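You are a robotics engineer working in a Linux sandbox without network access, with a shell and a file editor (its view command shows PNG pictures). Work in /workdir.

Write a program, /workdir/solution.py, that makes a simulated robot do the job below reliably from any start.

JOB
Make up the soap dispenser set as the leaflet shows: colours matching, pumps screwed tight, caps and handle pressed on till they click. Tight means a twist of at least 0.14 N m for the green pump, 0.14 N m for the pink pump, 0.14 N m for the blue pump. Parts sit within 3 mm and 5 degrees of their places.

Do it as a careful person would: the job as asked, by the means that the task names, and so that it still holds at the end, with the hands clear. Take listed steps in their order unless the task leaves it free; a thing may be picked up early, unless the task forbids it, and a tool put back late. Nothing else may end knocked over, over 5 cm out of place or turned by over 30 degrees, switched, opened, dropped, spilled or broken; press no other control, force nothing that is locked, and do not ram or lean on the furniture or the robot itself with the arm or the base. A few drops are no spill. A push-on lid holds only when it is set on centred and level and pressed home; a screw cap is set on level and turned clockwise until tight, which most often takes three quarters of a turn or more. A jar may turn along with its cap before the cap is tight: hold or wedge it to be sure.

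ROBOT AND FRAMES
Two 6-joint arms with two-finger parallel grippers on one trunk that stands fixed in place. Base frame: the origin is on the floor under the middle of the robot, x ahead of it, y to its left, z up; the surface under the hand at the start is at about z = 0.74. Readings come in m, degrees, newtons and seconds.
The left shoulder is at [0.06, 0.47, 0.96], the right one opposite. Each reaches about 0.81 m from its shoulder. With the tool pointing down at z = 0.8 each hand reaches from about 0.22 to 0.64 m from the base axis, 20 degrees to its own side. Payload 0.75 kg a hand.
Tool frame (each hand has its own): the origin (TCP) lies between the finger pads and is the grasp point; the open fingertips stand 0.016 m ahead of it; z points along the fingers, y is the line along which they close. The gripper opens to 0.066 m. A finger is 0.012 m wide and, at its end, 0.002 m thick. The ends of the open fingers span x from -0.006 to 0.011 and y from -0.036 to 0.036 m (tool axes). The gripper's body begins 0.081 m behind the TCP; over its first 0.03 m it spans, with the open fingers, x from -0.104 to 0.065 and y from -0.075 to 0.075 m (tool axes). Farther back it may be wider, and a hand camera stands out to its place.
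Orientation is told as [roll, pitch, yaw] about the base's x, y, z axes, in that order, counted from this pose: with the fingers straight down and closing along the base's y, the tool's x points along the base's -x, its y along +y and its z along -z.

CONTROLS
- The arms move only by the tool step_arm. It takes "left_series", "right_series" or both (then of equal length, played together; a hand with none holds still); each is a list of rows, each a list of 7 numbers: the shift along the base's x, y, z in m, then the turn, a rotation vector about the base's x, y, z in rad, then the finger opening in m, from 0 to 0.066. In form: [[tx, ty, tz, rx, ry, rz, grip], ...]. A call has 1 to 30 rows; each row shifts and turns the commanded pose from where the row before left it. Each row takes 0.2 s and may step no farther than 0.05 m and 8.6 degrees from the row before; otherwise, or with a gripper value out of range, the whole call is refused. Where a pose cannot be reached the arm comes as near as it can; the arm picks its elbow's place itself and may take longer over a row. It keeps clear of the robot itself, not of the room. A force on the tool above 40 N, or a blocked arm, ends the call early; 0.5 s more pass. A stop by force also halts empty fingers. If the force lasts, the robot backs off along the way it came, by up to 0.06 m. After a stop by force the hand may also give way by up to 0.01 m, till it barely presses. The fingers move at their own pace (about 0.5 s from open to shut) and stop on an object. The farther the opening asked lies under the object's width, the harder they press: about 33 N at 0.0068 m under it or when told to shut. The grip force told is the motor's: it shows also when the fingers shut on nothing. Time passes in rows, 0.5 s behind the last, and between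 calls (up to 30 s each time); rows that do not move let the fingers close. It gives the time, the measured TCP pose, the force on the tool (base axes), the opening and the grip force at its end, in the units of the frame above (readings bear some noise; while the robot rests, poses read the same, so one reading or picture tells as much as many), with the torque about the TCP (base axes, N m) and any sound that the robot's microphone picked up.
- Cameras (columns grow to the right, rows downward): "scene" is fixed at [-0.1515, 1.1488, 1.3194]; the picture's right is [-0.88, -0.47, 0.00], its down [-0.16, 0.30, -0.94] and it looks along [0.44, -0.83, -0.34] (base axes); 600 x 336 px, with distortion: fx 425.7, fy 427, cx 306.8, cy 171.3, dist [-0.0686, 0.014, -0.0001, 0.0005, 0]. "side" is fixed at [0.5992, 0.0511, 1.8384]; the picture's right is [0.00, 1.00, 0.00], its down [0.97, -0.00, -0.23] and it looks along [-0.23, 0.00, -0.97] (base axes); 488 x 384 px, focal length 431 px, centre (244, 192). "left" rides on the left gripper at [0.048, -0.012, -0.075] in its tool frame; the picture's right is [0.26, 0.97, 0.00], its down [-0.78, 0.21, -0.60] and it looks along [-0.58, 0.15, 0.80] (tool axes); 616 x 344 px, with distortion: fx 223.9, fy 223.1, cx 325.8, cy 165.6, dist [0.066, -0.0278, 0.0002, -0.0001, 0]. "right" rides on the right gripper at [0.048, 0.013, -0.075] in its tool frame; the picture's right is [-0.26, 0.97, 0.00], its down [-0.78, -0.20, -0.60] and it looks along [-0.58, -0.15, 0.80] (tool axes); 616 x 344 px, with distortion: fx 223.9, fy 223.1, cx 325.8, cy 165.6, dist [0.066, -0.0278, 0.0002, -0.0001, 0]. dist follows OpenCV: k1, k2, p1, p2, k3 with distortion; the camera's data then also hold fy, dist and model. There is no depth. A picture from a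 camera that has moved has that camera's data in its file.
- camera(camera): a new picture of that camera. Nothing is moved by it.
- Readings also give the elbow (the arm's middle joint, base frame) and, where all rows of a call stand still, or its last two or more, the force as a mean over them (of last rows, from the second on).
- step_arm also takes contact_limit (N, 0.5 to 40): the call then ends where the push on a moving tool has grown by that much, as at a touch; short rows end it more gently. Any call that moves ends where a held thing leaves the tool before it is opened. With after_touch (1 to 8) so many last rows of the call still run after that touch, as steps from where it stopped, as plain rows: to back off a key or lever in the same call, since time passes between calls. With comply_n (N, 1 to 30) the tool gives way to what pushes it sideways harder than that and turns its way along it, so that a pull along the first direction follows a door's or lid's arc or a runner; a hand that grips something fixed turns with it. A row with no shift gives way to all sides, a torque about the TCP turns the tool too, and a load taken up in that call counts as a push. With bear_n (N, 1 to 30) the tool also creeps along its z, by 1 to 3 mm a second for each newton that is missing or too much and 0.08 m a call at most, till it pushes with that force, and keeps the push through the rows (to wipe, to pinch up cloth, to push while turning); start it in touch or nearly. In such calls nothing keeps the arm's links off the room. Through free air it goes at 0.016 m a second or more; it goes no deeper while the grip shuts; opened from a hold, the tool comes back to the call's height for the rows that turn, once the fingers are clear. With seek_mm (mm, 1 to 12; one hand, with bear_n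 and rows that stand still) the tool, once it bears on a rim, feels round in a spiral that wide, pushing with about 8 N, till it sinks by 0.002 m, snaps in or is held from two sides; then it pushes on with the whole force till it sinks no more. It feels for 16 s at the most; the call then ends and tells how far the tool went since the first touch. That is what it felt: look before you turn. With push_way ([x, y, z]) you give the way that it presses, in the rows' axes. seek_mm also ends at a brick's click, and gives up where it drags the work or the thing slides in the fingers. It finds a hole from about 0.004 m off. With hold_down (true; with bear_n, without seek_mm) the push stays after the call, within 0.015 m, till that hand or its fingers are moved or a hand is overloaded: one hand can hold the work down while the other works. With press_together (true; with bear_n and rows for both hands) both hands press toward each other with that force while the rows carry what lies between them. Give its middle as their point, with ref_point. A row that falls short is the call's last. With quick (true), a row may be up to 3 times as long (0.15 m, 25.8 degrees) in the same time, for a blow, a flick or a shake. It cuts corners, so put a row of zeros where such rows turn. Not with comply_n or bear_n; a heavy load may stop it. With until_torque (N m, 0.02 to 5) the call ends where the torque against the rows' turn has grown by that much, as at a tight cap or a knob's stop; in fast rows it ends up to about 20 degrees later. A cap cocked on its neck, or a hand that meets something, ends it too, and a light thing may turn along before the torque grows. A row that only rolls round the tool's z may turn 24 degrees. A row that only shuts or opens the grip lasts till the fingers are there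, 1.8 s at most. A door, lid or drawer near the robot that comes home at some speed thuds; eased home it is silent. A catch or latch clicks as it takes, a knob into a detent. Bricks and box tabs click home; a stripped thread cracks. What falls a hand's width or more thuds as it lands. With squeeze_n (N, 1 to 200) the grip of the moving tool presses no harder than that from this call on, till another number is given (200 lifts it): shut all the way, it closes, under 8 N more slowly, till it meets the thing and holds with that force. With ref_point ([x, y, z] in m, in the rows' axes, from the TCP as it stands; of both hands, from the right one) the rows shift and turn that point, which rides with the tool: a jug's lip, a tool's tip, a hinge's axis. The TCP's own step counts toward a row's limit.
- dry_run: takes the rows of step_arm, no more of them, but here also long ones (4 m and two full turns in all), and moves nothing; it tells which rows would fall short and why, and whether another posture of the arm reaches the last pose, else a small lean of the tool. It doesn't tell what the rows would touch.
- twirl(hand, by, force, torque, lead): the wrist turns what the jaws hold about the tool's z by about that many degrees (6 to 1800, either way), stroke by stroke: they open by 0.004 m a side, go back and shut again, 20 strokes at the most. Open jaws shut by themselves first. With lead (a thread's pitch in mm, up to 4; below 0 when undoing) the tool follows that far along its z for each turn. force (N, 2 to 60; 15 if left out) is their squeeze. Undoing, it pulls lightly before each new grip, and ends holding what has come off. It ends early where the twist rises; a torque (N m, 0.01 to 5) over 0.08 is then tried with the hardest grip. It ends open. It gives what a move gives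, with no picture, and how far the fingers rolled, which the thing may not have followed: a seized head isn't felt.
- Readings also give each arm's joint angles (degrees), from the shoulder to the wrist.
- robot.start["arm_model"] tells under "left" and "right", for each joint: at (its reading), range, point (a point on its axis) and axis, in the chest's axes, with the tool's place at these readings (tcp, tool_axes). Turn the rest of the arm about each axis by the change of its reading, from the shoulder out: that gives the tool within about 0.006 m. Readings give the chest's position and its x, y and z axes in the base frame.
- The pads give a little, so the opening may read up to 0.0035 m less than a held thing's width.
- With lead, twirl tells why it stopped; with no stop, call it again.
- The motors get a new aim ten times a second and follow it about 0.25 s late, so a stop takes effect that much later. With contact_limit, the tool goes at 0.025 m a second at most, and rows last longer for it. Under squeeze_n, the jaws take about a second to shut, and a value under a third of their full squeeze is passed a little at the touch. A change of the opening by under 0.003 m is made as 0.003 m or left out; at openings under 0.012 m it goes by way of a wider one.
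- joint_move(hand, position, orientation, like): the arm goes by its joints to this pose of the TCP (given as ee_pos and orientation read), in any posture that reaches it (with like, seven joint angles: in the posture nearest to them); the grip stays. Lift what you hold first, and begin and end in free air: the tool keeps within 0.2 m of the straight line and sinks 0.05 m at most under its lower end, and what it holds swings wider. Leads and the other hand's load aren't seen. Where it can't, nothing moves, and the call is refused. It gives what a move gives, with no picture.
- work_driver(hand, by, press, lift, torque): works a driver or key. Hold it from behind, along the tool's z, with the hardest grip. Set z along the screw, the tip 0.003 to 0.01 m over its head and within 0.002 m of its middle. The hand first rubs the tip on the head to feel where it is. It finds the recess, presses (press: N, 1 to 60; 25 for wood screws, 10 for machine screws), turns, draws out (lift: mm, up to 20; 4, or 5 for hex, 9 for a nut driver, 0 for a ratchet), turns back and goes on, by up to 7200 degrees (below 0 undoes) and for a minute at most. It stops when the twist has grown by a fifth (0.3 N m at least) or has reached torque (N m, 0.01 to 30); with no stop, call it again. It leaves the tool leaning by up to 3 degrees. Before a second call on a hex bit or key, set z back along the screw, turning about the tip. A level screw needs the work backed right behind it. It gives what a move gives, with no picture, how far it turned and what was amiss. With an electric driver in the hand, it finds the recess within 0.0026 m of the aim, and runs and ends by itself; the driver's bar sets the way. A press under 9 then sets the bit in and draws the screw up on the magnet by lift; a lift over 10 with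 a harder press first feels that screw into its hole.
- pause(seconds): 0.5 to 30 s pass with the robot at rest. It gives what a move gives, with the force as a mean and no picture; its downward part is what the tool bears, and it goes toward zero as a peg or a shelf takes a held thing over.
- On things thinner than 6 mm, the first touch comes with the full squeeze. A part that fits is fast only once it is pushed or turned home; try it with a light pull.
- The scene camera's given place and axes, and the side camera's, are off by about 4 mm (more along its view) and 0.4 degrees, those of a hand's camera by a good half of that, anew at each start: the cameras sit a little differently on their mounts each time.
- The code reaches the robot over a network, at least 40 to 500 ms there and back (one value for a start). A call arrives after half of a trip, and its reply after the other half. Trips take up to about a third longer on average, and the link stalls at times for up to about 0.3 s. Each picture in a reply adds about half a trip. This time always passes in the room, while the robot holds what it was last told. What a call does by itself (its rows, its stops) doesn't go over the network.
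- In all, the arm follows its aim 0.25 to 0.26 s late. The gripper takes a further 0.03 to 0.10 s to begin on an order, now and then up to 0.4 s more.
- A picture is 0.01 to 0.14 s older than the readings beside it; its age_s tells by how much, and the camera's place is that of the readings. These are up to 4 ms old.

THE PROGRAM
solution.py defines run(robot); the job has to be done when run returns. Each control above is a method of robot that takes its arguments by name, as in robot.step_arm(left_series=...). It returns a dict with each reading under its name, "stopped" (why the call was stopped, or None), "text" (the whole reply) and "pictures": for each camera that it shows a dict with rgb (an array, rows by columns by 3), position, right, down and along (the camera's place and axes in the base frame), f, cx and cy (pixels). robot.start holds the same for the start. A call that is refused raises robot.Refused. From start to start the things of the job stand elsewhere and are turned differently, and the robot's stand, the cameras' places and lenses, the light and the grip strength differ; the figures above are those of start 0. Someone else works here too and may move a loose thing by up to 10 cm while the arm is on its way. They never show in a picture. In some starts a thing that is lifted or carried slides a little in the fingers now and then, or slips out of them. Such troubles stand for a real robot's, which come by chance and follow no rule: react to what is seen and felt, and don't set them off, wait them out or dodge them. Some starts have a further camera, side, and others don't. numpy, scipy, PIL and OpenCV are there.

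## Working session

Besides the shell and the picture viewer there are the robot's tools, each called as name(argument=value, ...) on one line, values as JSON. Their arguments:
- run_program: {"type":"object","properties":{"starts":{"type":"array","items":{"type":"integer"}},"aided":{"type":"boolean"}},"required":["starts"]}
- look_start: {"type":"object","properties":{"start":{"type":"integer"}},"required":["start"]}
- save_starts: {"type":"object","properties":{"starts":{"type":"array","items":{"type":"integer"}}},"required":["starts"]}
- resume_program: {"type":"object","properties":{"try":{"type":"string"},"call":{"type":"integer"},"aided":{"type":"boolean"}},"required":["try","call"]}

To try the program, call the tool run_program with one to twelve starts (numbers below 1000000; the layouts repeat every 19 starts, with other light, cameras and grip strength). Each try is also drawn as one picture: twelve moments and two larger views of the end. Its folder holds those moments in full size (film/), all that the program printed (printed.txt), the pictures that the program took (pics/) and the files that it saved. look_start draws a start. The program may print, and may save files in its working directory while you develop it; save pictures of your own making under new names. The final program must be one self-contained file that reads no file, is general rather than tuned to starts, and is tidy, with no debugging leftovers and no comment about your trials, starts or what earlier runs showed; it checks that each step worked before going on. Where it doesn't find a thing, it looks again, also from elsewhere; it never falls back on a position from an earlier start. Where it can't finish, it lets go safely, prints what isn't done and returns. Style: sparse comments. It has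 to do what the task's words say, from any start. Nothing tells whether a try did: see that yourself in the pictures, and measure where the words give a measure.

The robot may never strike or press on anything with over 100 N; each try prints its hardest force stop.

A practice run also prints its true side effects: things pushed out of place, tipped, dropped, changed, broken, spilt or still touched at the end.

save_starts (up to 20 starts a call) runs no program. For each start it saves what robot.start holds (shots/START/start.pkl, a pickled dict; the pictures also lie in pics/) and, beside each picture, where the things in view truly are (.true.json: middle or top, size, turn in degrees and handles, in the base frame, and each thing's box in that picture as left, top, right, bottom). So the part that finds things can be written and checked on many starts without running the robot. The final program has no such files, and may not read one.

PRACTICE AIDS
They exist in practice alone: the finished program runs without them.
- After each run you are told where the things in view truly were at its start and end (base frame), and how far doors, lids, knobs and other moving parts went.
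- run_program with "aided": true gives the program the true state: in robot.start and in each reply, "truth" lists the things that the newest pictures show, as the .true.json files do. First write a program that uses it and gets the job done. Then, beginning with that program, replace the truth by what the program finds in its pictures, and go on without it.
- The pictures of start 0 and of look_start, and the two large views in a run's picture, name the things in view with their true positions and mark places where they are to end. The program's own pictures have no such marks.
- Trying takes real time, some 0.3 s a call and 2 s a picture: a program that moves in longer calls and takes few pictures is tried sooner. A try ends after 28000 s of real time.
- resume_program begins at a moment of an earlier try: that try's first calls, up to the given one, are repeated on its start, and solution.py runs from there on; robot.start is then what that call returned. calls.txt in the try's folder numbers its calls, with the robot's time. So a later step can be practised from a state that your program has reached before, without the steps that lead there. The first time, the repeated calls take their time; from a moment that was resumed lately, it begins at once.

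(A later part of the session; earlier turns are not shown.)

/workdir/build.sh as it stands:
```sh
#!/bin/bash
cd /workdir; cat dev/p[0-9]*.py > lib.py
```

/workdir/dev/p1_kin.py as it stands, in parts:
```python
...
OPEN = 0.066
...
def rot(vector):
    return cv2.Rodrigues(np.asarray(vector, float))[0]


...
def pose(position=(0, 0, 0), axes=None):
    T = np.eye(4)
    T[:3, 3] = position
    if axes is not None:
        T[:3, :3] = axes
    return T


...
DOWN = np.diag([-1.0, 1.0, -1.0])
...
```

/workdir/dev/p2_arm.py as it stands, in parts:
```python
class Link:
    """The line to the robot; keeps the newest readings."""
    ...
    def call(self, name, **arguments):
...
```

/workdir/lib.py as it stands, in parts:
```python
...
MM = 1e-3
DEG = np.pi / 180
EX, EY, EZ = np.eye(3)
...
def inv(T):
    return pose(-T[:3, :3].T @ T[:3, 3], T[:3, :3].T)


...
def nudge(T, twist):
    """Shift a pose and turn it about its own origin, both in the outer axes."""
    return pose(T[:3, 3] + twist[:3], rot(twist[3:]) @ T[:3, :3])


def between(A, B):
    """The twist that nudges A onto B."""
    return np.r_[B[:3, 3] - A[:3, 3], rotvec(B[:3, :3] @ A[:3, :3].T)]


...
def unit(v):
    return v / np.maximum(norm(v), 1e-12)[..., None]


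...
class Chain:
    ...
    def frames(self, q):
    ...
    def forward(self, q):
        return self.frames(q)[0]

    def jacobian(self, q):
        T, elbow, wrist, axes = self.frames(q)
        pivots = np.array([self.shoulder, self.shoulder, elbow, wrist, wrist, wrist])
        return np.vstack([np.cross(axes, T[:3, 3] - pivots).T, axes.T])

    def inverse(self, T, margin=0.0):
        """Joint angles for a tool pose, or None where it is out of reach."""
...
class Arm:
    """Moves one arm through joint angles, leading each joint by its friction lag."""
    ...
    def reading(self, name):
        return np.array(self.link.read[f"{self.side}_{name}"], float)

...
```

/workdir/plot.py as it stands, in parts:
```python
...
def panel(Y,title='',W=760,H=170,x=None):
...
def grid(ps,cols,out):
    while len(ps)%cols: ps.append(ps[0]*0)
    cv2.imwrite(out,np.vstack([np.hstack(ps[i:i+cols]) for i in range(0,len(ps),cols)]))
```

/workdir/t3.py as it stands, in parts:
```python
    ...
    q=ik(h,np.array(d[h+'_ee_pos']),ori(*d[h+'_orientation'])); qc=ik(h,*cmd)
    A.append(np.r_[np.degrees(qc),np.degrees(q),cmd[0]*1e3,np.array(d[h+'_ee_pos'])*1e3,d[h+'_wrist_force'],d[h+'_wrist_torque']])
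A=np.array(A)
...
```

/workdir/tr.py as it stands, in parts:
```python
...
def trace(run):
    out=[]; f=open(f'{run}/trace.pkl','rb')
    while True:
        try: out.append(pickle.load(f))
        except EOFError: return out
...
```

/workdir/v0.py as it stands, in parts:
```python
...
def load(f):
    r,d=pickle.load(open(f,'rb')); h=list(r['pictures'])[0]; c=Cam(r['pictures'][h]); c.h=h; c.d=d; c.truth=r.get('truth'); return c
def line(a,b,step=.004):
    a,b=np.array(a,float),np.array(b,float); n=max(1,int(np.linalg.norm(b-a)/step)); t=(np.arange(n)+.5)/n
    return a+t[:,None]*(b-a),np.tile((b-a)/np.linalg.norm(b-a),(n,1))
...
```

```bash
cd /workdir && cat t6.py && echo ------- && cat t8.py && echo ------- && cat t10.py && echo ------ && cat tr.py viz.py dev/x_common.py plot.py mont.py
```

```text
# finger edges + mounts
from lib import *; from tr import *
from scipy.optimize import least_squares
import glob
D=[]
def add(h,p,d,key):
    v=View(p); T=pose(d[h+'_ee_pos'],Rotation.from_euler('xyz',d[h+'_orientation'],degrees=True).as_matrix()@DOWN); D.append((h,v,d[h+'_width'],key,inv(T)@v.told))
for f in glob.glob('shots/*/start.pkl'):
    d=pickle.load(open(f,'rb'))
    for h in('left','right'): add(h,d['pictures'][h],d,f+h); D[-1][1].masks=D[-1][1].rgb=None
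NOM={}
for h in('left','right'):
    M=np.mean([x[4] for x in D if x[0]==h],0); u,_,vv=np.linalg.svd(M[:3,:3]); M[:3,:3]=u@vv; NOM[h]=M; print(h,M[:3,3]*1e3,rotvec(M)*1000,np.std([between(M,x[4]) for x in D if x[0]==h],0)*1e3)
for h,p,d,_ in pics('runs/007_start1')[:8]:
    if d[h+'_width']>.04: add(h,p,d,'shots/1/start.pkl'+h)
keys=sorted(set(x[3] for x in D)); off=np.zeros((len(keys),6))
G=np.array([[8,0,17],[-1,0,17],[-22,7,-52],[8,1,17],[20,24,-30.]]); G0=G.copy()
SEG=[(0,1,np.linspace(.25,.75,4)),(1,2,np.linspace(.05,.85,24)),(3,4,np.linspace(.05,.7,16))]
def pts(G,w):
    P=[];T=[];C=[]
    for s in(1,-1):
        g=(G*MM+[0,w/2,0])*[1,s,1]
        for a,b,t in SEG: P.append(g[a]+t[:,None]*(g[b]-g[a])); T.append(np.tile(g[b]-g[a],(len(t),1))); C.append(np.tile(g.mean(0),(len(t),1)))
    return map(np.vstack,(P,T,C))
for it,span in enumerate((25,20,12,8,5,3,3,3)):
    n=15+6*len(keys); H=np.diag(np.r_[np.full(15,1/5.**2),np.tile([1/.0023**2]*3+[1/.004**2]*3,len(keys))]); b=-H@np.r_[(G-G0).ravel(),off.ravel()]; res=[]
    for h,v,w,key,_ in D:
        k=keys.index(key); cam=nudge(NOM[h],off[k]); P,T,C=pts(G,w); u=v.project(cam,P); t=unit(v.project(cam,P+T*1e-3)-u); nn=t[:,::-1]*[1,-1]; nn*=np.sign(((u-v.project(cam,C))*nn).sum(1))[:,None]
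        st=np.arange(-span*2-3,span*2+4)/2; L=sum(sample(v.light,u[:,None]+st[:,None]*nn[:,None]+o*t[:,None]) for o in(-1.5,0,1.5))/3
        g=L[:,4:]-L[:,:-4]; sc=g/(L[:,4:]+L[:,:-4]+10)*(L[:,:-4]>1); i=np.clip(sc.argmax(1),1,g.shape[1]-2); r=np.arange(len(i))
        for _ in range(3): i=np.clip(i+(g[r,i+1]>g[r,i]),1,g.shape[1]-2)
        a_,b_,c_=g[r,i-1],g[r,i],g[r,i+1]; d=st[i+2]+np.clip(.25*(a_-c_)/np.minimum(a_-2*b_+c_,-1e-6),-.5,.5); wt=(sc[r,i]>.15)/(1+(d/(span/4))**2)**2/1.0**2
        def f(G,o): P,_,_=pts(G,w); return ((v.project(nudge(NOM[h],o),P)-u)*nn).sum(1)
        J=np.array([f(G+e.reshape(5,3)*.01,off[k])/.01 for e in np.eye(15)]+[f(G,off[k]+e*1e-5)/1e-5 for e in np.eye(6)]).T
        ix=np.r_[:15,15+6*k:21+6*k]; H[np.ix_(ix,ix)]+=J.T@(J*wt[:,None]); b[ix]+=J.T@(wt*d); res.append(np.where(wt>0,d,np.nan))
    x=np.linalg.solve(H,b); G+=x[:15].reshape(5,3); off+=x[15:].reshape(-1,6)
    print(span,np.nanmedian(np.abs(res)))
print(G,np.nanmedian(res,0),off.mean(0)*1e3,off.std(0)*1e3,abs(off).max(0)*1e3,sep='\n')
pickle.dump((NOM,dict(zip(keys,off)),G),open('mounts.pkl','wb'))
-------
from viz import *; from tr import *
import glob,json
NOM,OFF,G=pickle.load(open('mounts.pkl','rb'))
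def truth(s):
    T={}
    for f in glob.glob(f'shots/{s}/pics/*.true.json'):
        for t in json.load(open(f))['things']: T[t['name']]=t
    c=np.array(T['price ticket']['centre'][:2])-[.15,.02]; placed=[]
    def add(kind,solids,xy,z):
        for i,so in enumerate(solids): placed.append(((kind,i),so,pose([*xy[:2],z])@so.place))
    add('board',board_solids(),c,.749)
    for col in COLOURS:
        add('bottle',bottle_solids(col),T[col+' bottle']['centre'],.749); add('cap',cap_solids(col),T[col+' cap']['centre'],.749); add('pump',pump_solids(col),T[col+' pump']['centre'],.749+RACK_TOP*MM)
    add('ticket',ticket_solids(),T['price ticket']['centre'],.749); add('handle',handle_solids(),T['carrying handle']['centre'],.749)
    return placed
D=[]
def add(s,h,p,d):
    v=View(p); mount=nudge(NOM[h],OFF[f'shots/{s}/start.pkl'+h]); v.hide_fingers(mount,d[h+'_width']); v.saturation=v.light=None
    D.append(dict(s=s,h=h,v=v,d=d,mount=mount,cam=v.told@inv(NOM[h])@mount,cam0=v.told@inv(NOM[h])@mount,placed=truth(s)))
for h,p,d,_ in pics('runs/007_start1')[13:]: add(1,h,p,d)
for s in(2,11):
    for i in range(1,41):
        r,d=pickle.load(open(f'runs/005_start{s}/p{i:03d}.pkl','rb')); h=list(r['pictures'])[0]; add(s,h,r['pictures'][h],d)
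PRI=np.diag([1/.01**2]*3+[1/.04**2]*3)
def camJ(e,cam):
    r=e.point-cam[:3,3]; d=norm(r)[:,None]; return -np.c_[e.normal,np.cross(r,e.normal)]/d/e.per_pixel[:,None],d[:,0]
def weights(e,span): d=e.shift/e.per_pixel; return d,e.found/(1+(d/(span/3))**2)**2
if os.path.exists('cams.pkl'):
    for x,c in zip(D,pickle.load(open('cams.pkl','rb'))): x['cam']=c['cam']
    spans=(4,3)
else: spans=(25,20,16,12,8,6,4,3)
for x in D:
    for span in spans:
        e=Edges(x['v'],x['cam'],x['placed']); e.measure(x['v'],x['cam'],span); J,_=camJ(e,x['cam']); d,w=weights(e,span*2); w/=span**2
        for k in range(4):
            dx=np.linalg.solve(J.T@(J*w[:,None])+PRI,J.T@(w*d)-PRI@between(x['cam0'],x['cam'])); w=e.found/(1+((d-J@dx)/(span/3))**2)**2/span**2
        x['cam']=nudge(x['cam'],dx)
keys=sorted({k for k,_,_ in D[0]['placed']}); sol={k:s for k,s,_ in D[0]['placed']}
n=6*len(keys); H=np.diag([1/(.05 if k==('board',0) else 2)**2 for k in keys for _ in range(6)]); b=np.zeros(n); SP=float(sys.argv[1])
for x in D:
    e=Edges(x['v'],x['cam'],x['placed']); e.measure(x['v'],x['cam'],SP); Jc,dist=camJ(e,x['cam']); d,w=weights(e,SP*1.3); J=np.zeros((len(d),n))
    x['q']=(len(d),e.found.mean(),np.median(abs(d[e.found]))); x['H']=Jc.T@(Jc*w[:,None])
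    for i,(k,so,T) in enumerate(x['placed']):
        m=e.solid==i
        if not m.any(): continue
        p=apply(inv(T),e.point[m]); nn=e.normal[m]@T[:3,:3]*(MM/dist[m]/e.per_pixel[m])[:,None]; o=6*keys.index(k)
        if isinstance(so,Box):
            for a in range(3): J[m,o+2*a]=nn[:,a]*(p[:,a]<-so.half[a]+1e-6); J[m,o+2*a+1]=nn[:,a]*(p[:,a]>so.half[a]-1e-6)
        else:
            t=(p[:,2]/so.half+1)/2; rr=(unit(p[:,:2])*nn[:,:2]).sum(1)
            J[m,o:o+6]=np.c_[nn[:,2]*(1-t),nn[:,2]*t,rr*(1-t),rr*t,nn[:,:2]*(k[0] in('board','handle'))]
    A=np.linalg.inv(x['H']+PRI); B=J.T@(Jc*w[:,None]); H+=J.T@(J*w[:,None])-B@A@B.T; b+=J.T@(w*d)-B@A@(Jc.T@(w*d))
dx=np.linalg.solve(H,b).reshape(-1,6); sg=np.sqrt(np.diag(np.linalg.inv(H))).reshape(-1,6)
for k,d,s in zip(keys,dx,sg):
    so=sol[k]; c=so.place[:3,3]/MM
    if isinstance(so,Box): v=np.c_[c-so.half/MM,c+so.half/MM].ravel()
    else: zc=c@so.place[:3,2]; v=np.r_[zc-so.half/MM,zc+so.half/MM,(so.radius-so.taper*so.half)/MM,(so.radius+so.taper*so.half)/MM,c@so.place[:3,:2]]
    print(*k,so.stuff,' '.join('%.1f'%(a+b_) if s_<.8 else '(%.0f)'%a for a,b_,s_ in zip(v,d,s)))
print('bad',[(i,np.round(x['q'],2).tolist()) for i,x in enumerate(D) if x['q'][1]<.6 or x['q'][2]>.7]); print(np.median([x['q'] for x in D],0))
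pickle.dump([{k:(x[k] if k!='v' else x[k].told) for k in x if k!='placed'}|{'d':{k:v for k,v in x['d'].items() if k!='pictures'}} for x in D],open('cams.pkl','wb'))
sheet([overlay(D[i]['v'],D[i]['cam'],D[i]['placed'],2,(160,0,480,180),label=str(i)) for i in map(int,sys.argv[2:])],3)
-------
from lib import *
C=[c for c in pickle.load(open('cams.pkl','rb')) if c['q'][1]>.75]
NOM,OFF,G=pickle.load(open('mounts.pkl','rb'))
st=pickle.load(open('shots/1/start.pkl','rb')); CH={h:Chain(st['arm_model'][h],pose(st['chest position'])) for h in('left','right')}
for c in C:
    h=c['h']; d=c['d']; c['read']=pose(d[h+'_ee_pos'],Rotation.from_euler('xyz',d[h+'_orientation'],degrees=True).as_matrix()@DOWN); c['read2']=c['v']@inv(NOM[h]); c['true']=c['cam']@inv(c['mount']); c['jq']=CH[h].inverse(c['read2'],-.1)
if __name__=='__main__':
  for s,h in((2,'left'),(11,'right')):
    print(s,h)
    for c in [c for c in C if c['s']==s and c['h']==h][:16]:
        e=between(c['read2'],c['true']); q=c['jq']
        print((q/DEG).round().astype(int),'err',(e*[1e3,1e3,1e3,57.3,57.3,57.3]).round(1),'dq',(np.linalg.solve(CH[h].jacobian(q),e)/DEG).round(1))
------
import pickle,numpy as np
def trace(run):
    out=[]; f=open(f'{run}/trace.pkl','rb')
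    while True:
        try: out.append(pickle.load(f))
        except EOFError: return out
def pics(run):
    last={}; out=[]
    for n,name,a,r in trace(run):
        last.update(r)
        if name=='camera': out.append((a['camera'],r['pictures'][a['camera']],dict(last),n))
    return out
from lib import *
def overlay(v,cam,placed,sc=2,crop=None,span=3,label=''):
    e=Edges(v,cam,placed); e.measure(v,cam,span)
    g=110/np.percentile(v.raw,70)
    im=cv2.resize(np.clip(v.raw[:,:,::-1]*g,0,255).astype(np.uint8),None,fx=sc,fy=sc,interpolation=cv2.INTER_CUBIC)
    for u,f,s in zip((v.project(cam,e.point)+.5)*sc-.5,e.found,e.shift/e.per_pixel):
        cv2.circle(im,(int(round(u[0])),int(round(u[1]))),1 if sc>1.4 else 0,(0,0,255) if not f else (0,255,255) if abs(s)<1 else (255,0,255),-1)
    if crop: im=im[int(crop[1]*sc):int(crop[3]*sc),int(crop[0]*sc):int(crop[2]*sc)].copy()
    cv2.putText(im,label,(3,14),0,.5,(255,255,255)); return im
def sheet(ims,cols,out='m1.png'):
    ims=list(ims)
    while len(ims)%cols: ims.append(ims[0]*0)
    cv2.imwrite(out,np.vstack([np.hstack(ims[i:i+cols]) for i in range(0,len(ims),cols)]))

def ori(r=0,p=0,y=0): return Rotation.from_euler('xyz',[r,p,y],degrees=True).as_matrix()@DOWN
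def goto(a,p,R,fix=1,v=.035):
    T=pose(p,R); A=a.read_pose; d=between(A,T); q1=a.chain.inverse(T,.03)
    if q1 is None: dbg('unreachable',p); return False
    n=int(max(norm(d[:3])/v,abs(q1-a.q).max()/(7*DEG)))+1
    path=[a.chain.inverse(nudge(A,d*t)) for t in np.arange(1,n+1)/n]
    if any(q is None for q in path) or abs(np.diff([a.q]+path,axis=0)).max()>.6: path=[a.q+(q1-a.q)*t for t in np.arange(1,n+1)/n]
    a.follow(path); es=[between(T,a.read_pose)]
    for i in range(fix): a.follow([q1]); es.append(between(T,a.read_pose))
    dbg('goto',a.side,np.array(p)*1e3,*[e[:3]*1e3 for e in es],es[-1][3:]/DEG); return True
import numpy as np, cv2
COL=[(200,0,0),(0,120,255),(0,160,0),(0,0,220),(180,0,180),(0,0,0)]
def panel(Y,title='',W=760,H=170,x=None):
    Y=np.array(Y,float); Y=Y.reshape(len(Y),-1); im=np.full((H,W,3),255,np.uint8)
    x=np.arange(len(Y)) if x is None else np.array(x)
    lo,hi=np.nanmin(Y),np.nanmax(Y); hi+=1e-9
    for v in np.linspace(lo,hi,5):
        y=int(H-8-(v-lo)/(hi-lo)*(H-20)); cv2.line(im,(50,y),(W,y),(220,220,220)); cv2.putText(im,'%.2f'%v,(0,y+4),0,.38,(0,0,0))
    for k in range(Y.shape[1]):
        P=np.c_[50+(x-x.min())/(np.ptp(x)+1e-9)*(W-55),H-8-(Y[:,k]-lo)/(hi-lo)*(H-20)].astype(np.int32)
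        cv2.polylines(im,[P],False,COL[k%6],1,cv2.LINE_AA)
        for p in P: cv2.circle(im,tuple(int(v) for v in p),1,COL[k%6],-1)
    cv2.putText(im,title,(60,12),0,.45,(0,0,0)); return im
def grid(ps,cols,out):
    while len(ps)%cols: ps.append(ps[0]*0)
    cv2.imwrite(out,np.vstack([np.hstack(ps[i:i+cols]) for i in range(0,len(ps),cols)]))
import sys,cv2,numpy as np
# mont.py out cols scale files...
out,cols,sc=sys.argv[1],int(sys.argv[2]),float(sys.argv[3])
ims=[]
for f in sys.argv[4:]:
    crop=None
    if ':' in f: f,c=f.split(':'); crop=[int(x) for x in c.split(',')]
    im=cv2.imread(f)
    if crop: im=im[crop[1]:crop[3],crop[0]:crop[2]]
    im=cv2.resize(im,None,fx=sc,fy=sc,interpolation=cv2.INTER_CUBIC if sc>1 else cv2.INTER_AREA)
    cv2.putText(im,f.split('/')[-1][:-4],(3,12),0,0.45,(0,255,255),1)
    ims.append(im)
H=max(i.shape[0] for i in ims);W=max(i.shape[1] for i in ims)
rows=(len(ims)+cols-1)//cols
M=np.zeros((rows*H,cols*W,3),np.uint8)
for k,i in enumerate(ims): M[k//cols*H:k//cols*H+i.shape[0],k%cols*W:k%cols*W+i.shape[1]]=i
cv2.imwrite(out,M)
```

View /workdir/start0/pics/000_scene.png

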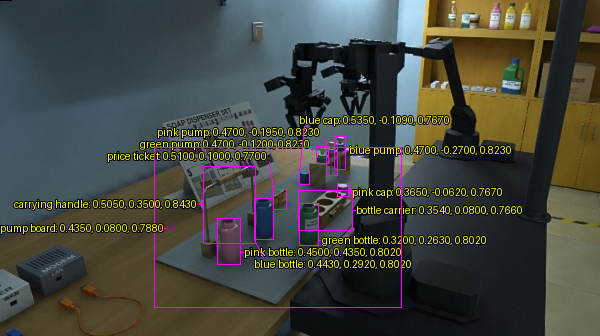

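View /workdir/start0/pics/000_side.png

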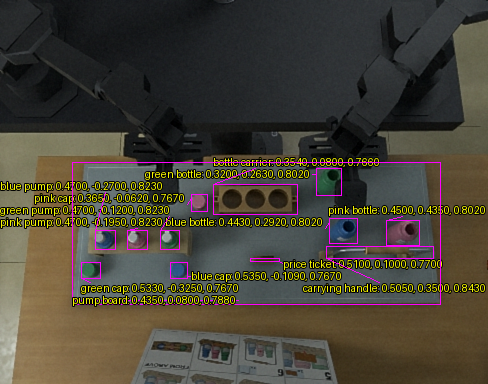

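View /workdir/start0/pics/000_right.png

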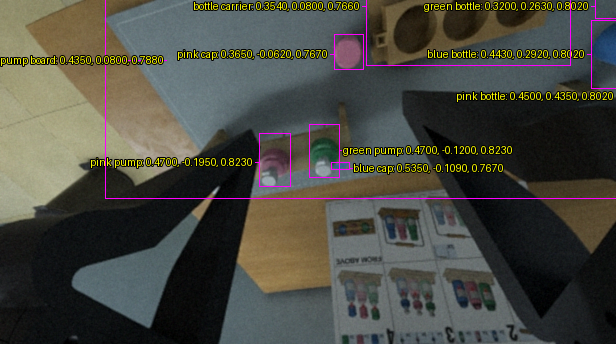

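```bash
cd /workdir && ./build.sh && cat > t11.py <<'E'
from t10 import *
def basis(ch,q,kind):
    T,el,wr,ax=ch.frames(q); J=ch.jacobian(q); p=T[:3,3]; B=[];S=[];N=[]
    def add(n,col,s): B.append(col); S.append(s); N.append(n)
    for i in range(6): add(f'q{i+1}',J[:,i]*DEG,1.5)
    if 'b' in kind:
        for i in range(3): add('b'+'xyz'[i],np.r_[np.eye(3)[i]*MM,0,0,0],2)
        for i in range(2): add('br'+'xy'[i],np.r_[np.cross(np.eye(3)[i],p-ch.shoulder),np.eye(3)[i]]*DEG,.3)
    if 'l' in kind:
        add('l1',np.r_[unit(el-ch.shoulder)*MM,0,0,0],1.5); add('l2',np.r_[unit(wr-el)*MM,0,0,0],1.5)
    if 't' in kind:
        for i in range(3): add('t'+'xyz'[i],np.r_[T[:3,i]*MM,0,0,0],1)
        for i in range(2): add('tr'+'xy'[i],np.r_[0,0,0,T[:3,i]*DEG],.3)
    if 'g' in kind:
        piv=[ch.shoulder,ch.shoulder,el,wr,wr,wr]; ms=[((el+ch.shoulder)/2,.8,2),((el+wr)/2,.7,4),(wr+T[:3,2]*.08,.7,6)]
        for i in(1,2,3,4):
            tau=sum(np.cross(c-piv[i],-EZ*m*9.8)@ax[i] for c,m,k in ms if i<k); add(f'g{i+1}',J[:,i]*tau*DEG,.5)
    return np.array(B).T,np.array(S),N
if __name__=='__main__':
 for s,h in((2,'left'),(2,'right'),(11,'left'),(11,'right')):
  cs=[c for c in C if c['s']==s and c['h']==h]
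  if len(cs)<8: continue
  for rd in('read','read2'):
   for kind in('','t','tg','tb','tl','tblg'):
    if rd=='read' and kind!='tblg': continue
    rows=[]
    for c in cs:
        q=CH[h].inverse(c[rd],-.1); r=c['cam'][:3,3]-c['true'][:3,3]; A=np.eye(6); A[:3,3:]=np.cross(np.eye(3),r).T
        R=np.linalg.inv(A.T@c['H']@A/1.0**2)+np.diag([.0003**2]*3+[.001**2]*3); rows.append((q,c['true'],np.linalg.inv(R)))
    _,S,N=basis(CH[h],q,kind); x=np.zeros(len(S))
    for it in range(4):
        H=np.diag(1/S**2); b=-H@x; E=[]
        for q,T,W in rows:
            q2=q+x[:6]*DEG; B,_,_=basis(CH[h],q2,kind); e=between(nudge(CH[h].forward(q2),B[:,6:]@x[6:]),T); H+=B.T@W@B; b+=B.T@W@e; E.append(np.r_[e,np.sqrt(e@W@e/6)])
        x+=np.linalg.solve(H,b)
    print(s,h,len(cs),rd,kind,np.sqrt(np.mean(np.square(E),0))*[1e3,1e3,1e3,57.3,57.3,57.3,1])
    if kind in('tg','tblg') and rd=='read2': print('    ',' '.join(f'{n}={v:.2f}' for n,v in zip(N,x)))
E
python3 t11.py
```

```text
2 left 20 read tblg [0.49 0.32 0.43 0.1  0.14 0.14 1.53]
2 left 20 read2  [0.7  0.78 0.61 0.11 0.1  0.09 1.62]
2 left 20 read2 t [0.61 0.63 0.59 0.09 0.1  0.08 1.33]
2 left 20 read2 tg [0.57 0.53 0.52 0.08 0.1  0.06 1.12]
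     q1=0.60 q2=-0.85 q3=-0.36 q4=-2.00 q5=-0.16 q6=-1.65 tx=-0.53 ty=0.84 tz=1.05 trx=0.03 try=-0.01 g2=0.04 g3=0.20 g4=0.78 g5=0.26
2 left 20 read2 tb [0.29 0.21 0.32 0.03 0.06 0.04 0.69]
2 left 20 read2 tl [0.39 0.35 0.43 0.06 0.09 0.06 0.94]
2 left 20 read2 tblg [0.29 0.2  0.33 0.03 0.06 0.03 0.66]
     q1=0.59 q2=-0.34 q3=-0.64 q4=-1.77 q5=-0.07 q6=-1.66 bx=-1.67 by=1.51 bz=-1.00 brx=0.09 bry=0.33 l1=-0.60 l2=-0.17 tx=-0.48 ty=0.36 tz=-0.98 trx=-0.06 try=-0.05 g2=0.00 g3=0.07 g4=-0.12 g5=0.25
2 right 20 read tblg [0.33 0.39 0.39 0.09 0.12 0.09 1.23]
2 right 20 read2  [0.87 0.6  0.96 0.16 0.24 0.09 1.59]
2 right 20 read2 t [0.82 0.39 0.83 0.12 0.21 0.06 1.22]
2 right 20 read2 tg [0.75 0.44 0.69 0.12 0.19 0.07 1.15]
     q1=-0.06 q2=-0.28 q3=-1.12 q4=0.32 q5=-0.14 q6=1.81 tx=-0.23 ty=0.37 tz=0.10 trx=0.04 try=-0.15 g2=0.04 g3=0.43 g4=-0.07 g5=-0.27
2 right 20 read2 tb [0.21 0.22 0.44 0.03 0.06 0.03 0.52]
2 right 20 read2 tl [0.75 0.42 0.78 0.13 0.2  0.06 1.18]
2 right 20 read2 tblg [0.2  0.22 0.41 0.03 0.06 0.03 0.51]
     q1=-0.15 q2=0.46 q3=-0.39 q4=0.45 q5=-0.06 q6=1.76 bx=-1.47 by=-0.78 bz=-0.51 brx=0.09 bry=-0.42 l1=0.24 l2=0.14 tx=-0.52 ty=0.32 tz=0.29 trx=0.04 try=-0.09 g2=-0.00 g3=0.09 g4=-0.10 g5=-0.11
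11 left 20 read tblg [0.6  0.44 0.54 0.15 0.16 0.15 1.89]
11 left 20 read2  [1.1  0.89 0.4  0.14 0.21 0.09 1.62]
11 left 20 read2 t [0.89 0.62 0.51 0.12 0.19 0.07 1.28]
11 left 20 read2 tg [0.88 0.62 0.49 0.12 0.21 0.06 1.27]
     q1=1.78 q2=-0.03 q3=-0.60 q4=-3.45 q5=2.66 q6=3.95 tx=-0.96 ty=0.72 tz=0.24 trx=-0.00 try=0.05 g2=0.01 g3=0.13 g4=0.17 g5=-0.04
11 left 20 read2 tb [0.28 0.27 0.33 0.05 0.06 0.03 0.55]
11 left 20 read2 tl [0.74 0.65 0.48 0.12 0.19 0.06 1.23]
11 left 20 read2 tblg [0.28 0.26 0.32 0.04 0.06 0.04 0.54]
     q1=1.01 q2=0.33 q3=-0.58 q4=-3.49 q5=2.64 q6=3.21 bx=5.90 by=3.81 bz=-1.13 brx=-0.14 bry=-0.17 l1=-0.30 l2=-0.29 tx=-0.61 ty=0.28 tz=-0.81 trx=0.05 try=-0.04 g2=0.00 g3=0.06 g4=-0.12 g5=0.06
11 right 20 read tblg [0.24 0.28 0.46 0.1  0.11 0.11 1.24]
11 right 20 read2  [0.59 1.21 1.   0.22 0.22 0.12 2.24]
11 right 20 read2 t [0.5  1.06 0.87 0.18 0.17 0.12 1.93]
11 right 20 read2 tg [0.55 0.93 0.84 0.17 0.17 0.09 1.72]
     q1=-0.27 q2=-0.84 q3=0.41 q4=1.46 q5=-0.48 q6=1.37 tx=-0.40 ty=-0.01 tz=-0.05 trx=-0.20 try=0.11 g2=0.03 g3=-0.01 g4=0.64 g5=-0.14
11 right 20 read2 tb [0.12 0.23 0.37 0.04 0.04 0.02 0.45]
11 right 20 read2 tl [0.71 0.59 0.9  0.11 0.2  0.06 1.41]
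11 right 20 read2 tblg [0.13 0.23 0.34 0.03 0.04 0.02 0.42]
     q1=-0.32 q2=-0.59 q3=-0.35 q4=1.21 q5=-0.34 q6=1.29 bx=-2.08 by=-1.99 bz=-0.10 brx=0.13 bry=0.49 l1=-0.29 l2=0.64 tx=-0.40 ty=0.43 tz=-0.02 trx=-0.11 try=0.05 g2=0.02 g3=0.07 g4=0.16 g5=-0.03
```

```bash
cd /workdir
cat > t12.py <<'E'
from lib import *; from tr import *; from plot import *
st=pickle.load(open('shots/1/start.pkl','rb')); tr=trace('runs/007_start1')
class L: read=dict(st)
ps=[]
for h in('left','right'):
    L.read=dict(st); a=Arm(L,h); C=a.read_pose; Q=[a.q]; QC=[a.q]
    for n,name,arg,r in tr:
        L.read.update(r)
        if name=='step_arm' and h+'_series' in arg:
            for row in arg[h+'_series']: C=nudge(C,np.array(row[:6]))
            qc=a.chain.inverse(C,-1)
            if qc is None: qc=a.q
            Q.append(a.q); QC.append(qc)
    Q=np.array(Q)/DEG; QC=np.array(QC)/DEG; print(h,len(Q))
    for j in range(6): ps.append(panel(np.c_[np.clip(QC[:,j]-Q[:,j],-3,3),np.r_[0,np.clip(np.diff(Q[:,j]),-1,1)]],f'{h} j{j+1} cmd-q, dq'))
grid([ps[i//2+6*(i%2)] for i in range(12)],2,'m1.png')
E
python3 t12.py
```

```text
left 62
right 66
```

View /workdir/m1.png

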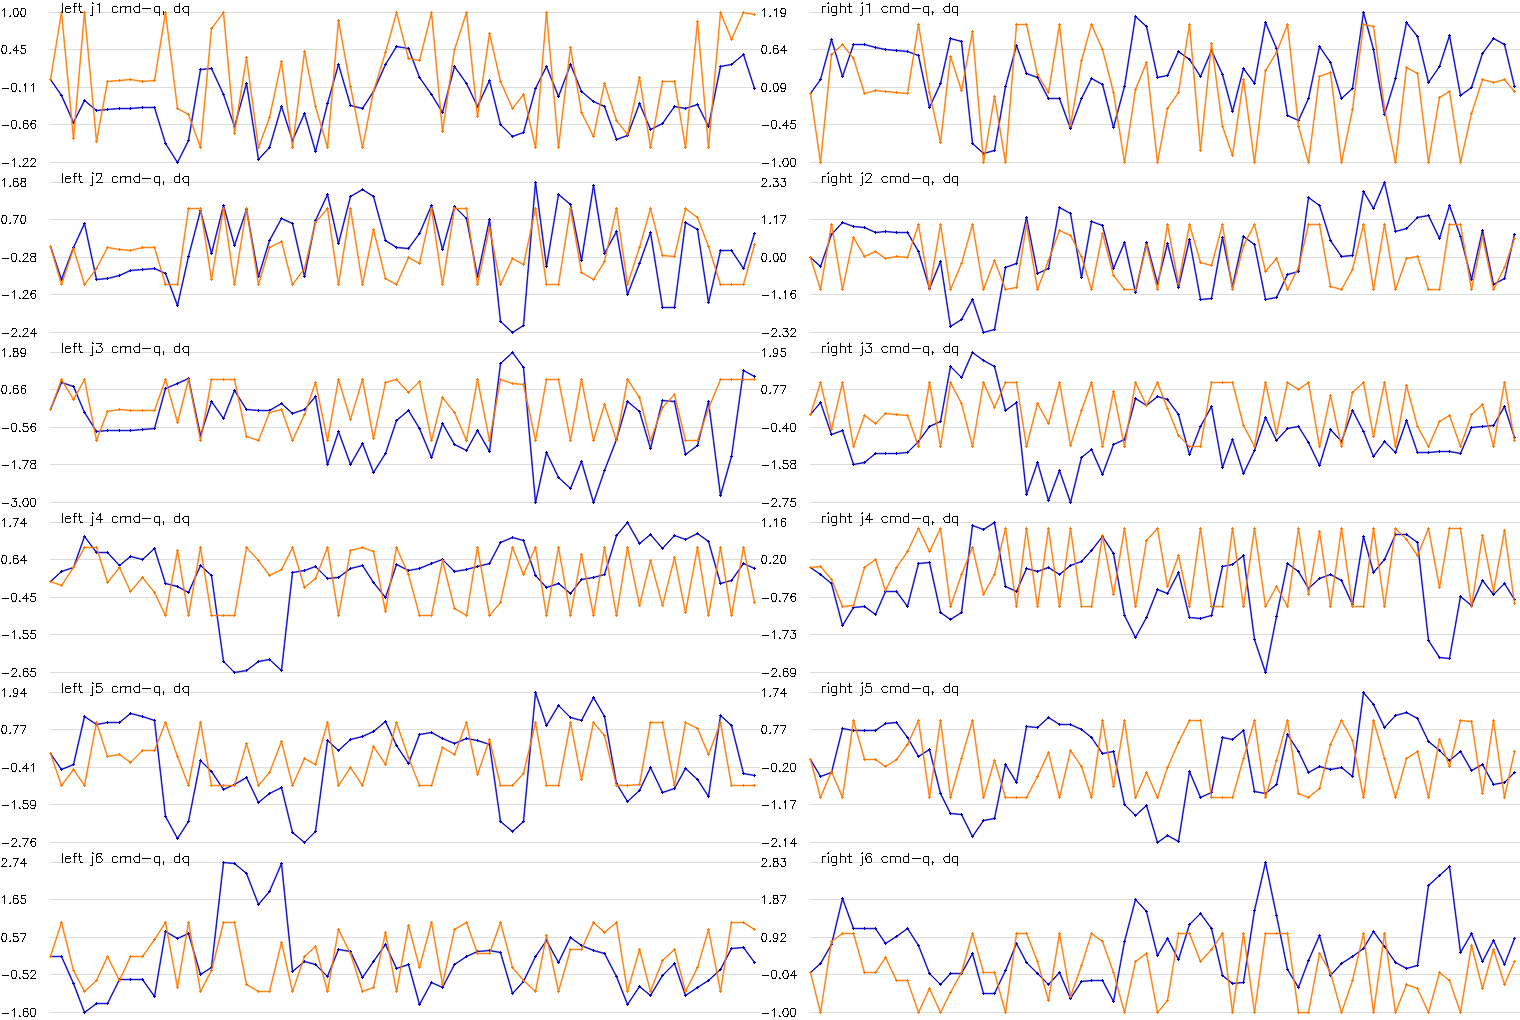

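```bash
cd /workdir && ls runs && cat > t12.py <<'E'
from lib import *; from tr import *; from plot import *
st=pickle.load(open('shots/1/start.pkl','rb')); tr=trace('runs/007_start1')
class L: read=dict(st)
def scat(x,y,title,W=250,H=220):
    im=np.full((H,W,3),255,np.uint8); mx=abs(x).max()*1.05; my=abs(y).max()*1.05
    cv2.line(im,(W//2,0),(W//2,H),(200,)*3); cv2.line(im,(0,H//2),(W,H//2),(200,)*3); cv2.rectangle(im,(0,0),(W,H),0)
    for a,b in zip(x,y): cv2.circle(im,(int(W/2*(1+a/mx)),int(H/2*(1-b/my))),2,(200,0,0),-1)
    cv2.putText(im,title+' x%.2f y%.2f'%(mx,my),(3,12),0,.4,0); return im
ps=[]
for h in('left','right'):
    L.read=dict(st); a=Arm(L,h); R=[]
    tau=lambda: a.chain.jacobian(a.q).T@np.r_[a.reading('wrist_force'),a.reading('wrist_torque')]
    for n,name,arg,r in tr:
        q0=a.q; t0=tau(); L.read.update(r)
        if name=='step_arm' and h+'_series' in arg:
            C=a.chain.forward(q0)
            for row in arg[h+'_series']: C=nudge(C,np.array(row[:6]))
            qc=a.chain.inverse(C,-1)
            if qc is not None: R.append([(qc-q0)/DEG,(a.q-q0)/DEG,tau()-t0,tau()])
    R=np.array(R); S=R[abs(R[:,0]).max(1)<4]
    ps+=[scat(S[:,0,j],S[:,1,j],f'{h}{j+1} dq~dcmd') for j in range(6)]
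    ps+=[scat(S[:,0,j]-S[:,1,j],S[:,2,j],f'dtau~dlag') for j in range(6)]
    print(h,[round(-np.polyfit(S[:,0,j]-S[:,1,j],S[:,2,j],1)[0]/DEG) for j in range(6)],[np.round([np.median(S[S[:,1,j]*s>.15,3,j]) for s in(1,-1)],2).tolist() for j in range(6)])
grid(ps,6,'m1.png')
E
python3 t12.py
```

```text
002_start7
003_start2
004_start13
005_start11
005_start14
005_start2
006_start2
007_start1
left [23, 13, 164, -11, -104, 7] [[-0.45, 0.04], [-0.06, 0.05], [-1.78, 1.1], [0.05, -0.11], [0.4, -1.01], [-0.05, 0.06]]
right [44, 18, 160, 10, -98, 5] [[-0.24, 0.29], [-0.13, 0.26], [-1.54, 1.07], [-0.01, 0.01], [-0.02, -0.95], [-0.03, 0.03]]
```

View /workdir/m1.png

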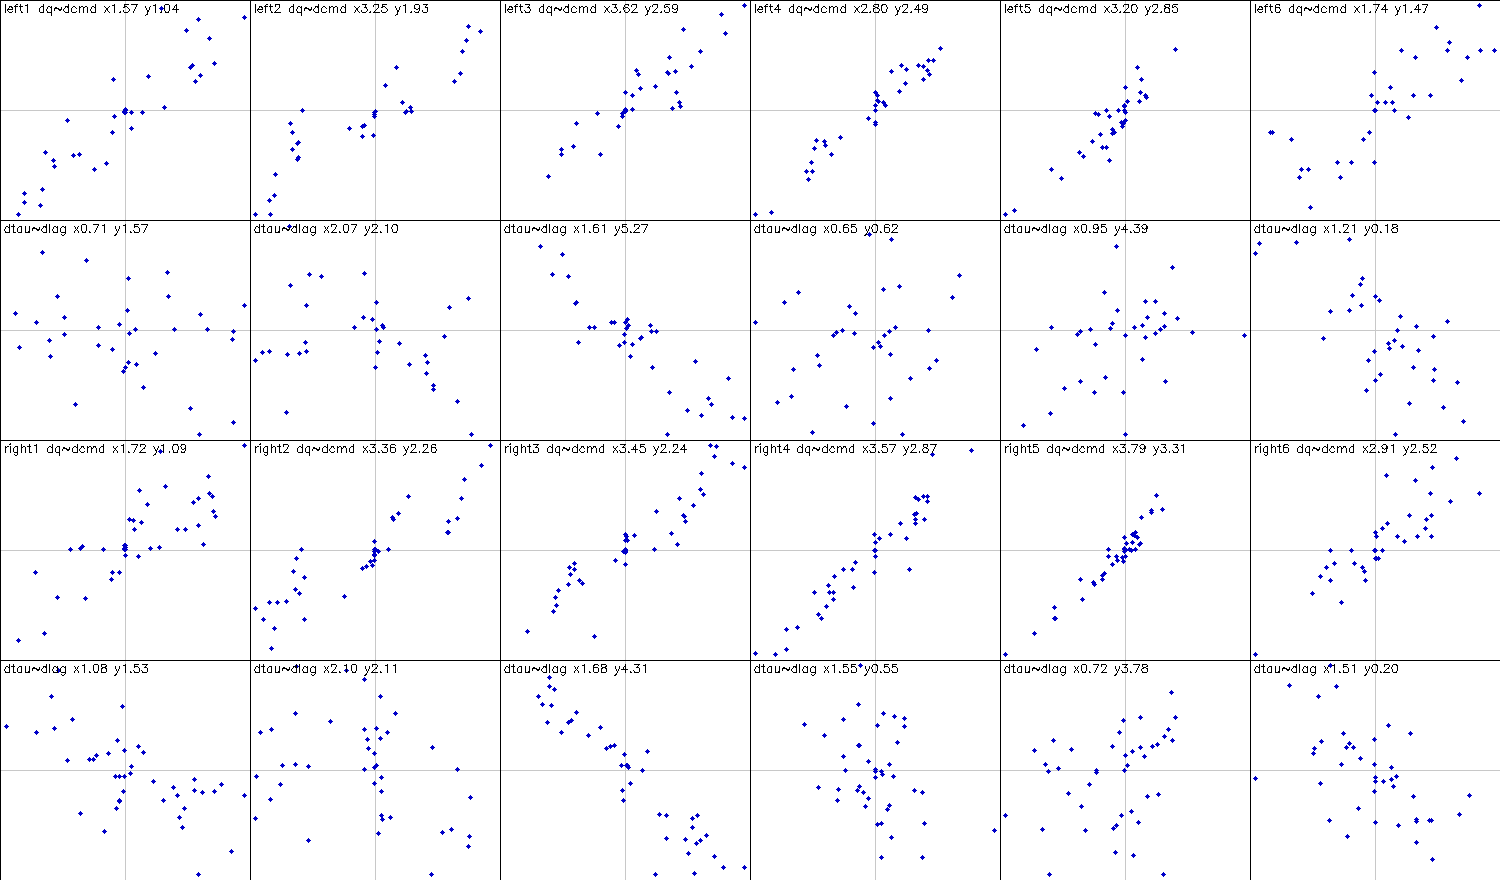

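```bash
cd /workdir && cat dev/p1_kin.py dev/p2_arm.py > solution.py && cat >> solution.py <<'E'

def run(robot):
    L=Link(robot); A=[Arm(L,'left'),Arm(L,'right')]; rng=np.random.default_rng(1); log=[]
    C=[a.q for a in A]
    def go(QS,n,rest):
        kw={}
        for i,(a,q) in enumerate(zip(A,QS)):
            P=[a.chain.forward(C[i]+(q-C[i])*min(t/n,1)) for t in range(n+1+rest)]; C[i]=q
            kw[a.side+'_series']=[[*map(float,between(u,v)),OPEN] for u,v in zip(P,P[1:])]
        L.call('step_arm',**kw); r1=dict(L.read); L.call('pause',seconds=1.5); r2=dict(L.read)
        for r in(r1,r2): r.pop('pictures'); r.pop('arm_model')
        log.append(([c.copy() for c in C],n,r1,r2))
    for P in([.36,.12,1.0],[.3,.3,1.0]):
        B=[a.chain.inverse(pose(np.array(P)*[1,s,1],rot(EZ*-s*1.57)@DOWN)) for a,s in zip(A,(1,-1))]
        go(B,20,1)
        for k in range(6): go([b+(-1)**k*1.5*DEG*np.array([1,1,-1,1,1,1]) for b in B],2,1)
        for k in range(16): go([c+.25*DEG*np.array([1,1,-1,1,1,1]) for c in C],1,1)
        for k in range(14): go([b+rng.normal(0,.8,6)*DEG for b in B],1,1)
    pickle.dump((robot.start['arm_model'],log),open('id.pkl','wb'))
E
```

```text
(no output)
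```

run_program(starts=[1,3])

```text
start 1: the program ran to its end; ended at 266 s after 148 calls; force stops 0; side effects: none; picture: runs/009_start1/film.png
truly, at the start (base frame, m): green bottle middle [0.492, 0.031, 0.802], turned 68.0 degrees; pink bottle middle [0.32, 0.145, 0.802], turned 23.0 degrees; blue bottle middle [0.435, 0.323, 0.802], turned 153.0 degrees; price ticket middle [0.51, -0.05, 0.77], turned -90.0 degrees; green pump middle [0.47, -0.27, 0.823], turned -90.0 degrees; green cap middle [0.301, -0.262, 0.767], turned 100.0 degrees; pink pump middle [0.47, -0.345, 0.823], turned -90.0 degrees; pink cap middle [0.378, -0.448, 0.767], turned 143.0 degrees; blue pump middle [0.47, -0.42, 0.823], turned -90.0 degrees; blue cap middle [0.572, -0.27, 0.767], turned -100.0 degrees; carrying handle middle [0.505, 0.2, 0.843], turned -90.0 degrees; bottle carrier middle [0.354, -0.07, 0.766], turned -90.0 degrees; pump board middle [0.435, -0.07, 0.788], turned -90.0 degrees
truly, at the end (base frame, m): green bottle middle [0.492, 0.031, 0.802], turned 68.0 degrees; pink bottle middle [0.32, 0.145, 0.802], turned 23.0 degrees; blue bottle middle [0.435, 0.323, 0.802], turned 153.0 degrees; price ticket middle [0.51, -0.05, 0.77], turned -90.0 degrees; green pump middle [0.47, -0.27, 0.823], turned -90.0 degrees; green cap middle [0.301, -0.262, 0.767], turned 100.0 degrees; pink pump middle [0.47, -0.345, 0.823], turned -90.0 degrees; pink cap middle [0.378, -0.448, 0.767], turned 143.0 degrees; blue pump middle [0.47, -0.42, 0.823], turned -90.0 degrees; blue cap middle [0.572, -0.27, 0.767], turned -100.0 degrees; carrying handle middle [0.505, 0.2, 0.843], turned -90.0 degrees; bottle carrier middle [0.354, -0.07, 0.766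], turned -90.0 degrees; pump board middle [0.435, -0.07, 0.788], turned -90.0 degrees

start 3: the program ran to its end; ended at 237 s after 148 calls; force stops 0; side effects: none; picture: runs/009_start3/film.png
truly, at the start (base frame, m): green bottle middle [0.483, 0.055, 0.802], turned -175.0 degrees; pink bottle middle [0.398, 0.294, 0.802], turned -130.0 degrees; blue bottle middle [0.389, 0.137, 0.802], turned 116.0 degrees; price ticket middle [0.46, -0.05, 0.77], turned -90.0 degrees; green pump middle [0.42, -0.27, 0.823], turned -90.0 degrees; green cap middle [0.463, -0.49, 0.767], turned 163.0 degrees; pink pump middle [0.42, -0.345, 0.823], turned -90.0 degrees; pink cap middle [0.438, -0.155, 0.767], turned 74.0 degrees; blue pump middle [0.42, -0.42, 0.823], turned -90.0 degrees; blue cap middle [0.387, -0.494, 0.767], turned 10.0 degrees; carrying handle middle [0.455, 0.2, 0.843], turned -90.0 degrees; bottle carrier middle [0.304, -0.07, 0.766], turned -90.0 degrees; pump board middle [0.385, -0.07, 0.788], turned -90.0 degrees
truly, at the end (base frame, m): green bottle middle [0.483, 0.055, 0.802], turned -175.0 degrees; pink bottle middle [0.398, 0.294, 0.802], turned -130.0 degrees; blue bottle middle [0.389, 0.137, 0.802], turned 116.0 degrees; price ticket middle [0.46, -0.05, 0.77], turned -90.0 degrees; green pump middle [0.42, -0.27, 0.823], turned -90.0 degrees; green cap middle [0.463, -0.49, 0.767], turned 163.0 degrees; pink pump middle [0.42, -0.345, 0.823], turned -90.0 degrees; pink cap middle [0.438, -0.155, 0.767], turned 74.0 degrees; blue pump middle [0.42, -0.42, 0.823], turned -90.0 degrees; blue cap middle [0.387, -0.494, 0.767], turned 10.0 degrees; carrying handle middle [0.455, 0.2, 0.843], turned -90.0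 degrees; bottle carrier middle [0.304, -0.07, 0.766], turned -90.0 degrees; pump board middle [0.385, -0.07, 0.788], turned -90.0 degrees; orange lead middle [0.49, 0.574, 0.743]
```

```bash
cd /workdir && cat > t13.py <<'E'
from lib import *; from plot import *
ps=[]
for s,i in((1,0),(3,1)):
    model,log=pickle.load(open(f'runs/009_start{s}/id.pkl','rb')); h=('left','right')[i]
    class L: read=dict(log[0][2],arm_model=model)
    a=Arm(L,h); Q=[]
    for C,n,r1,r2 in log:
        L.read=r1; q1=a.q; L.read=r2; Q.append([C[i],q1,a.q])
    Q=np.array(Q)/DEG
    for j in range(6):
        D=Q[:,0,j,None]-Q[:,1:,j]; ps.append(panel(D,f'{s}{h} j{j+1} cmd-q(end), cmd-q(settled)'))
grid([ps[i//2+6*(i%2)] for i in range(12)],2,'m1.png')
E
python3 t13.py
```

```text
(no output)
```

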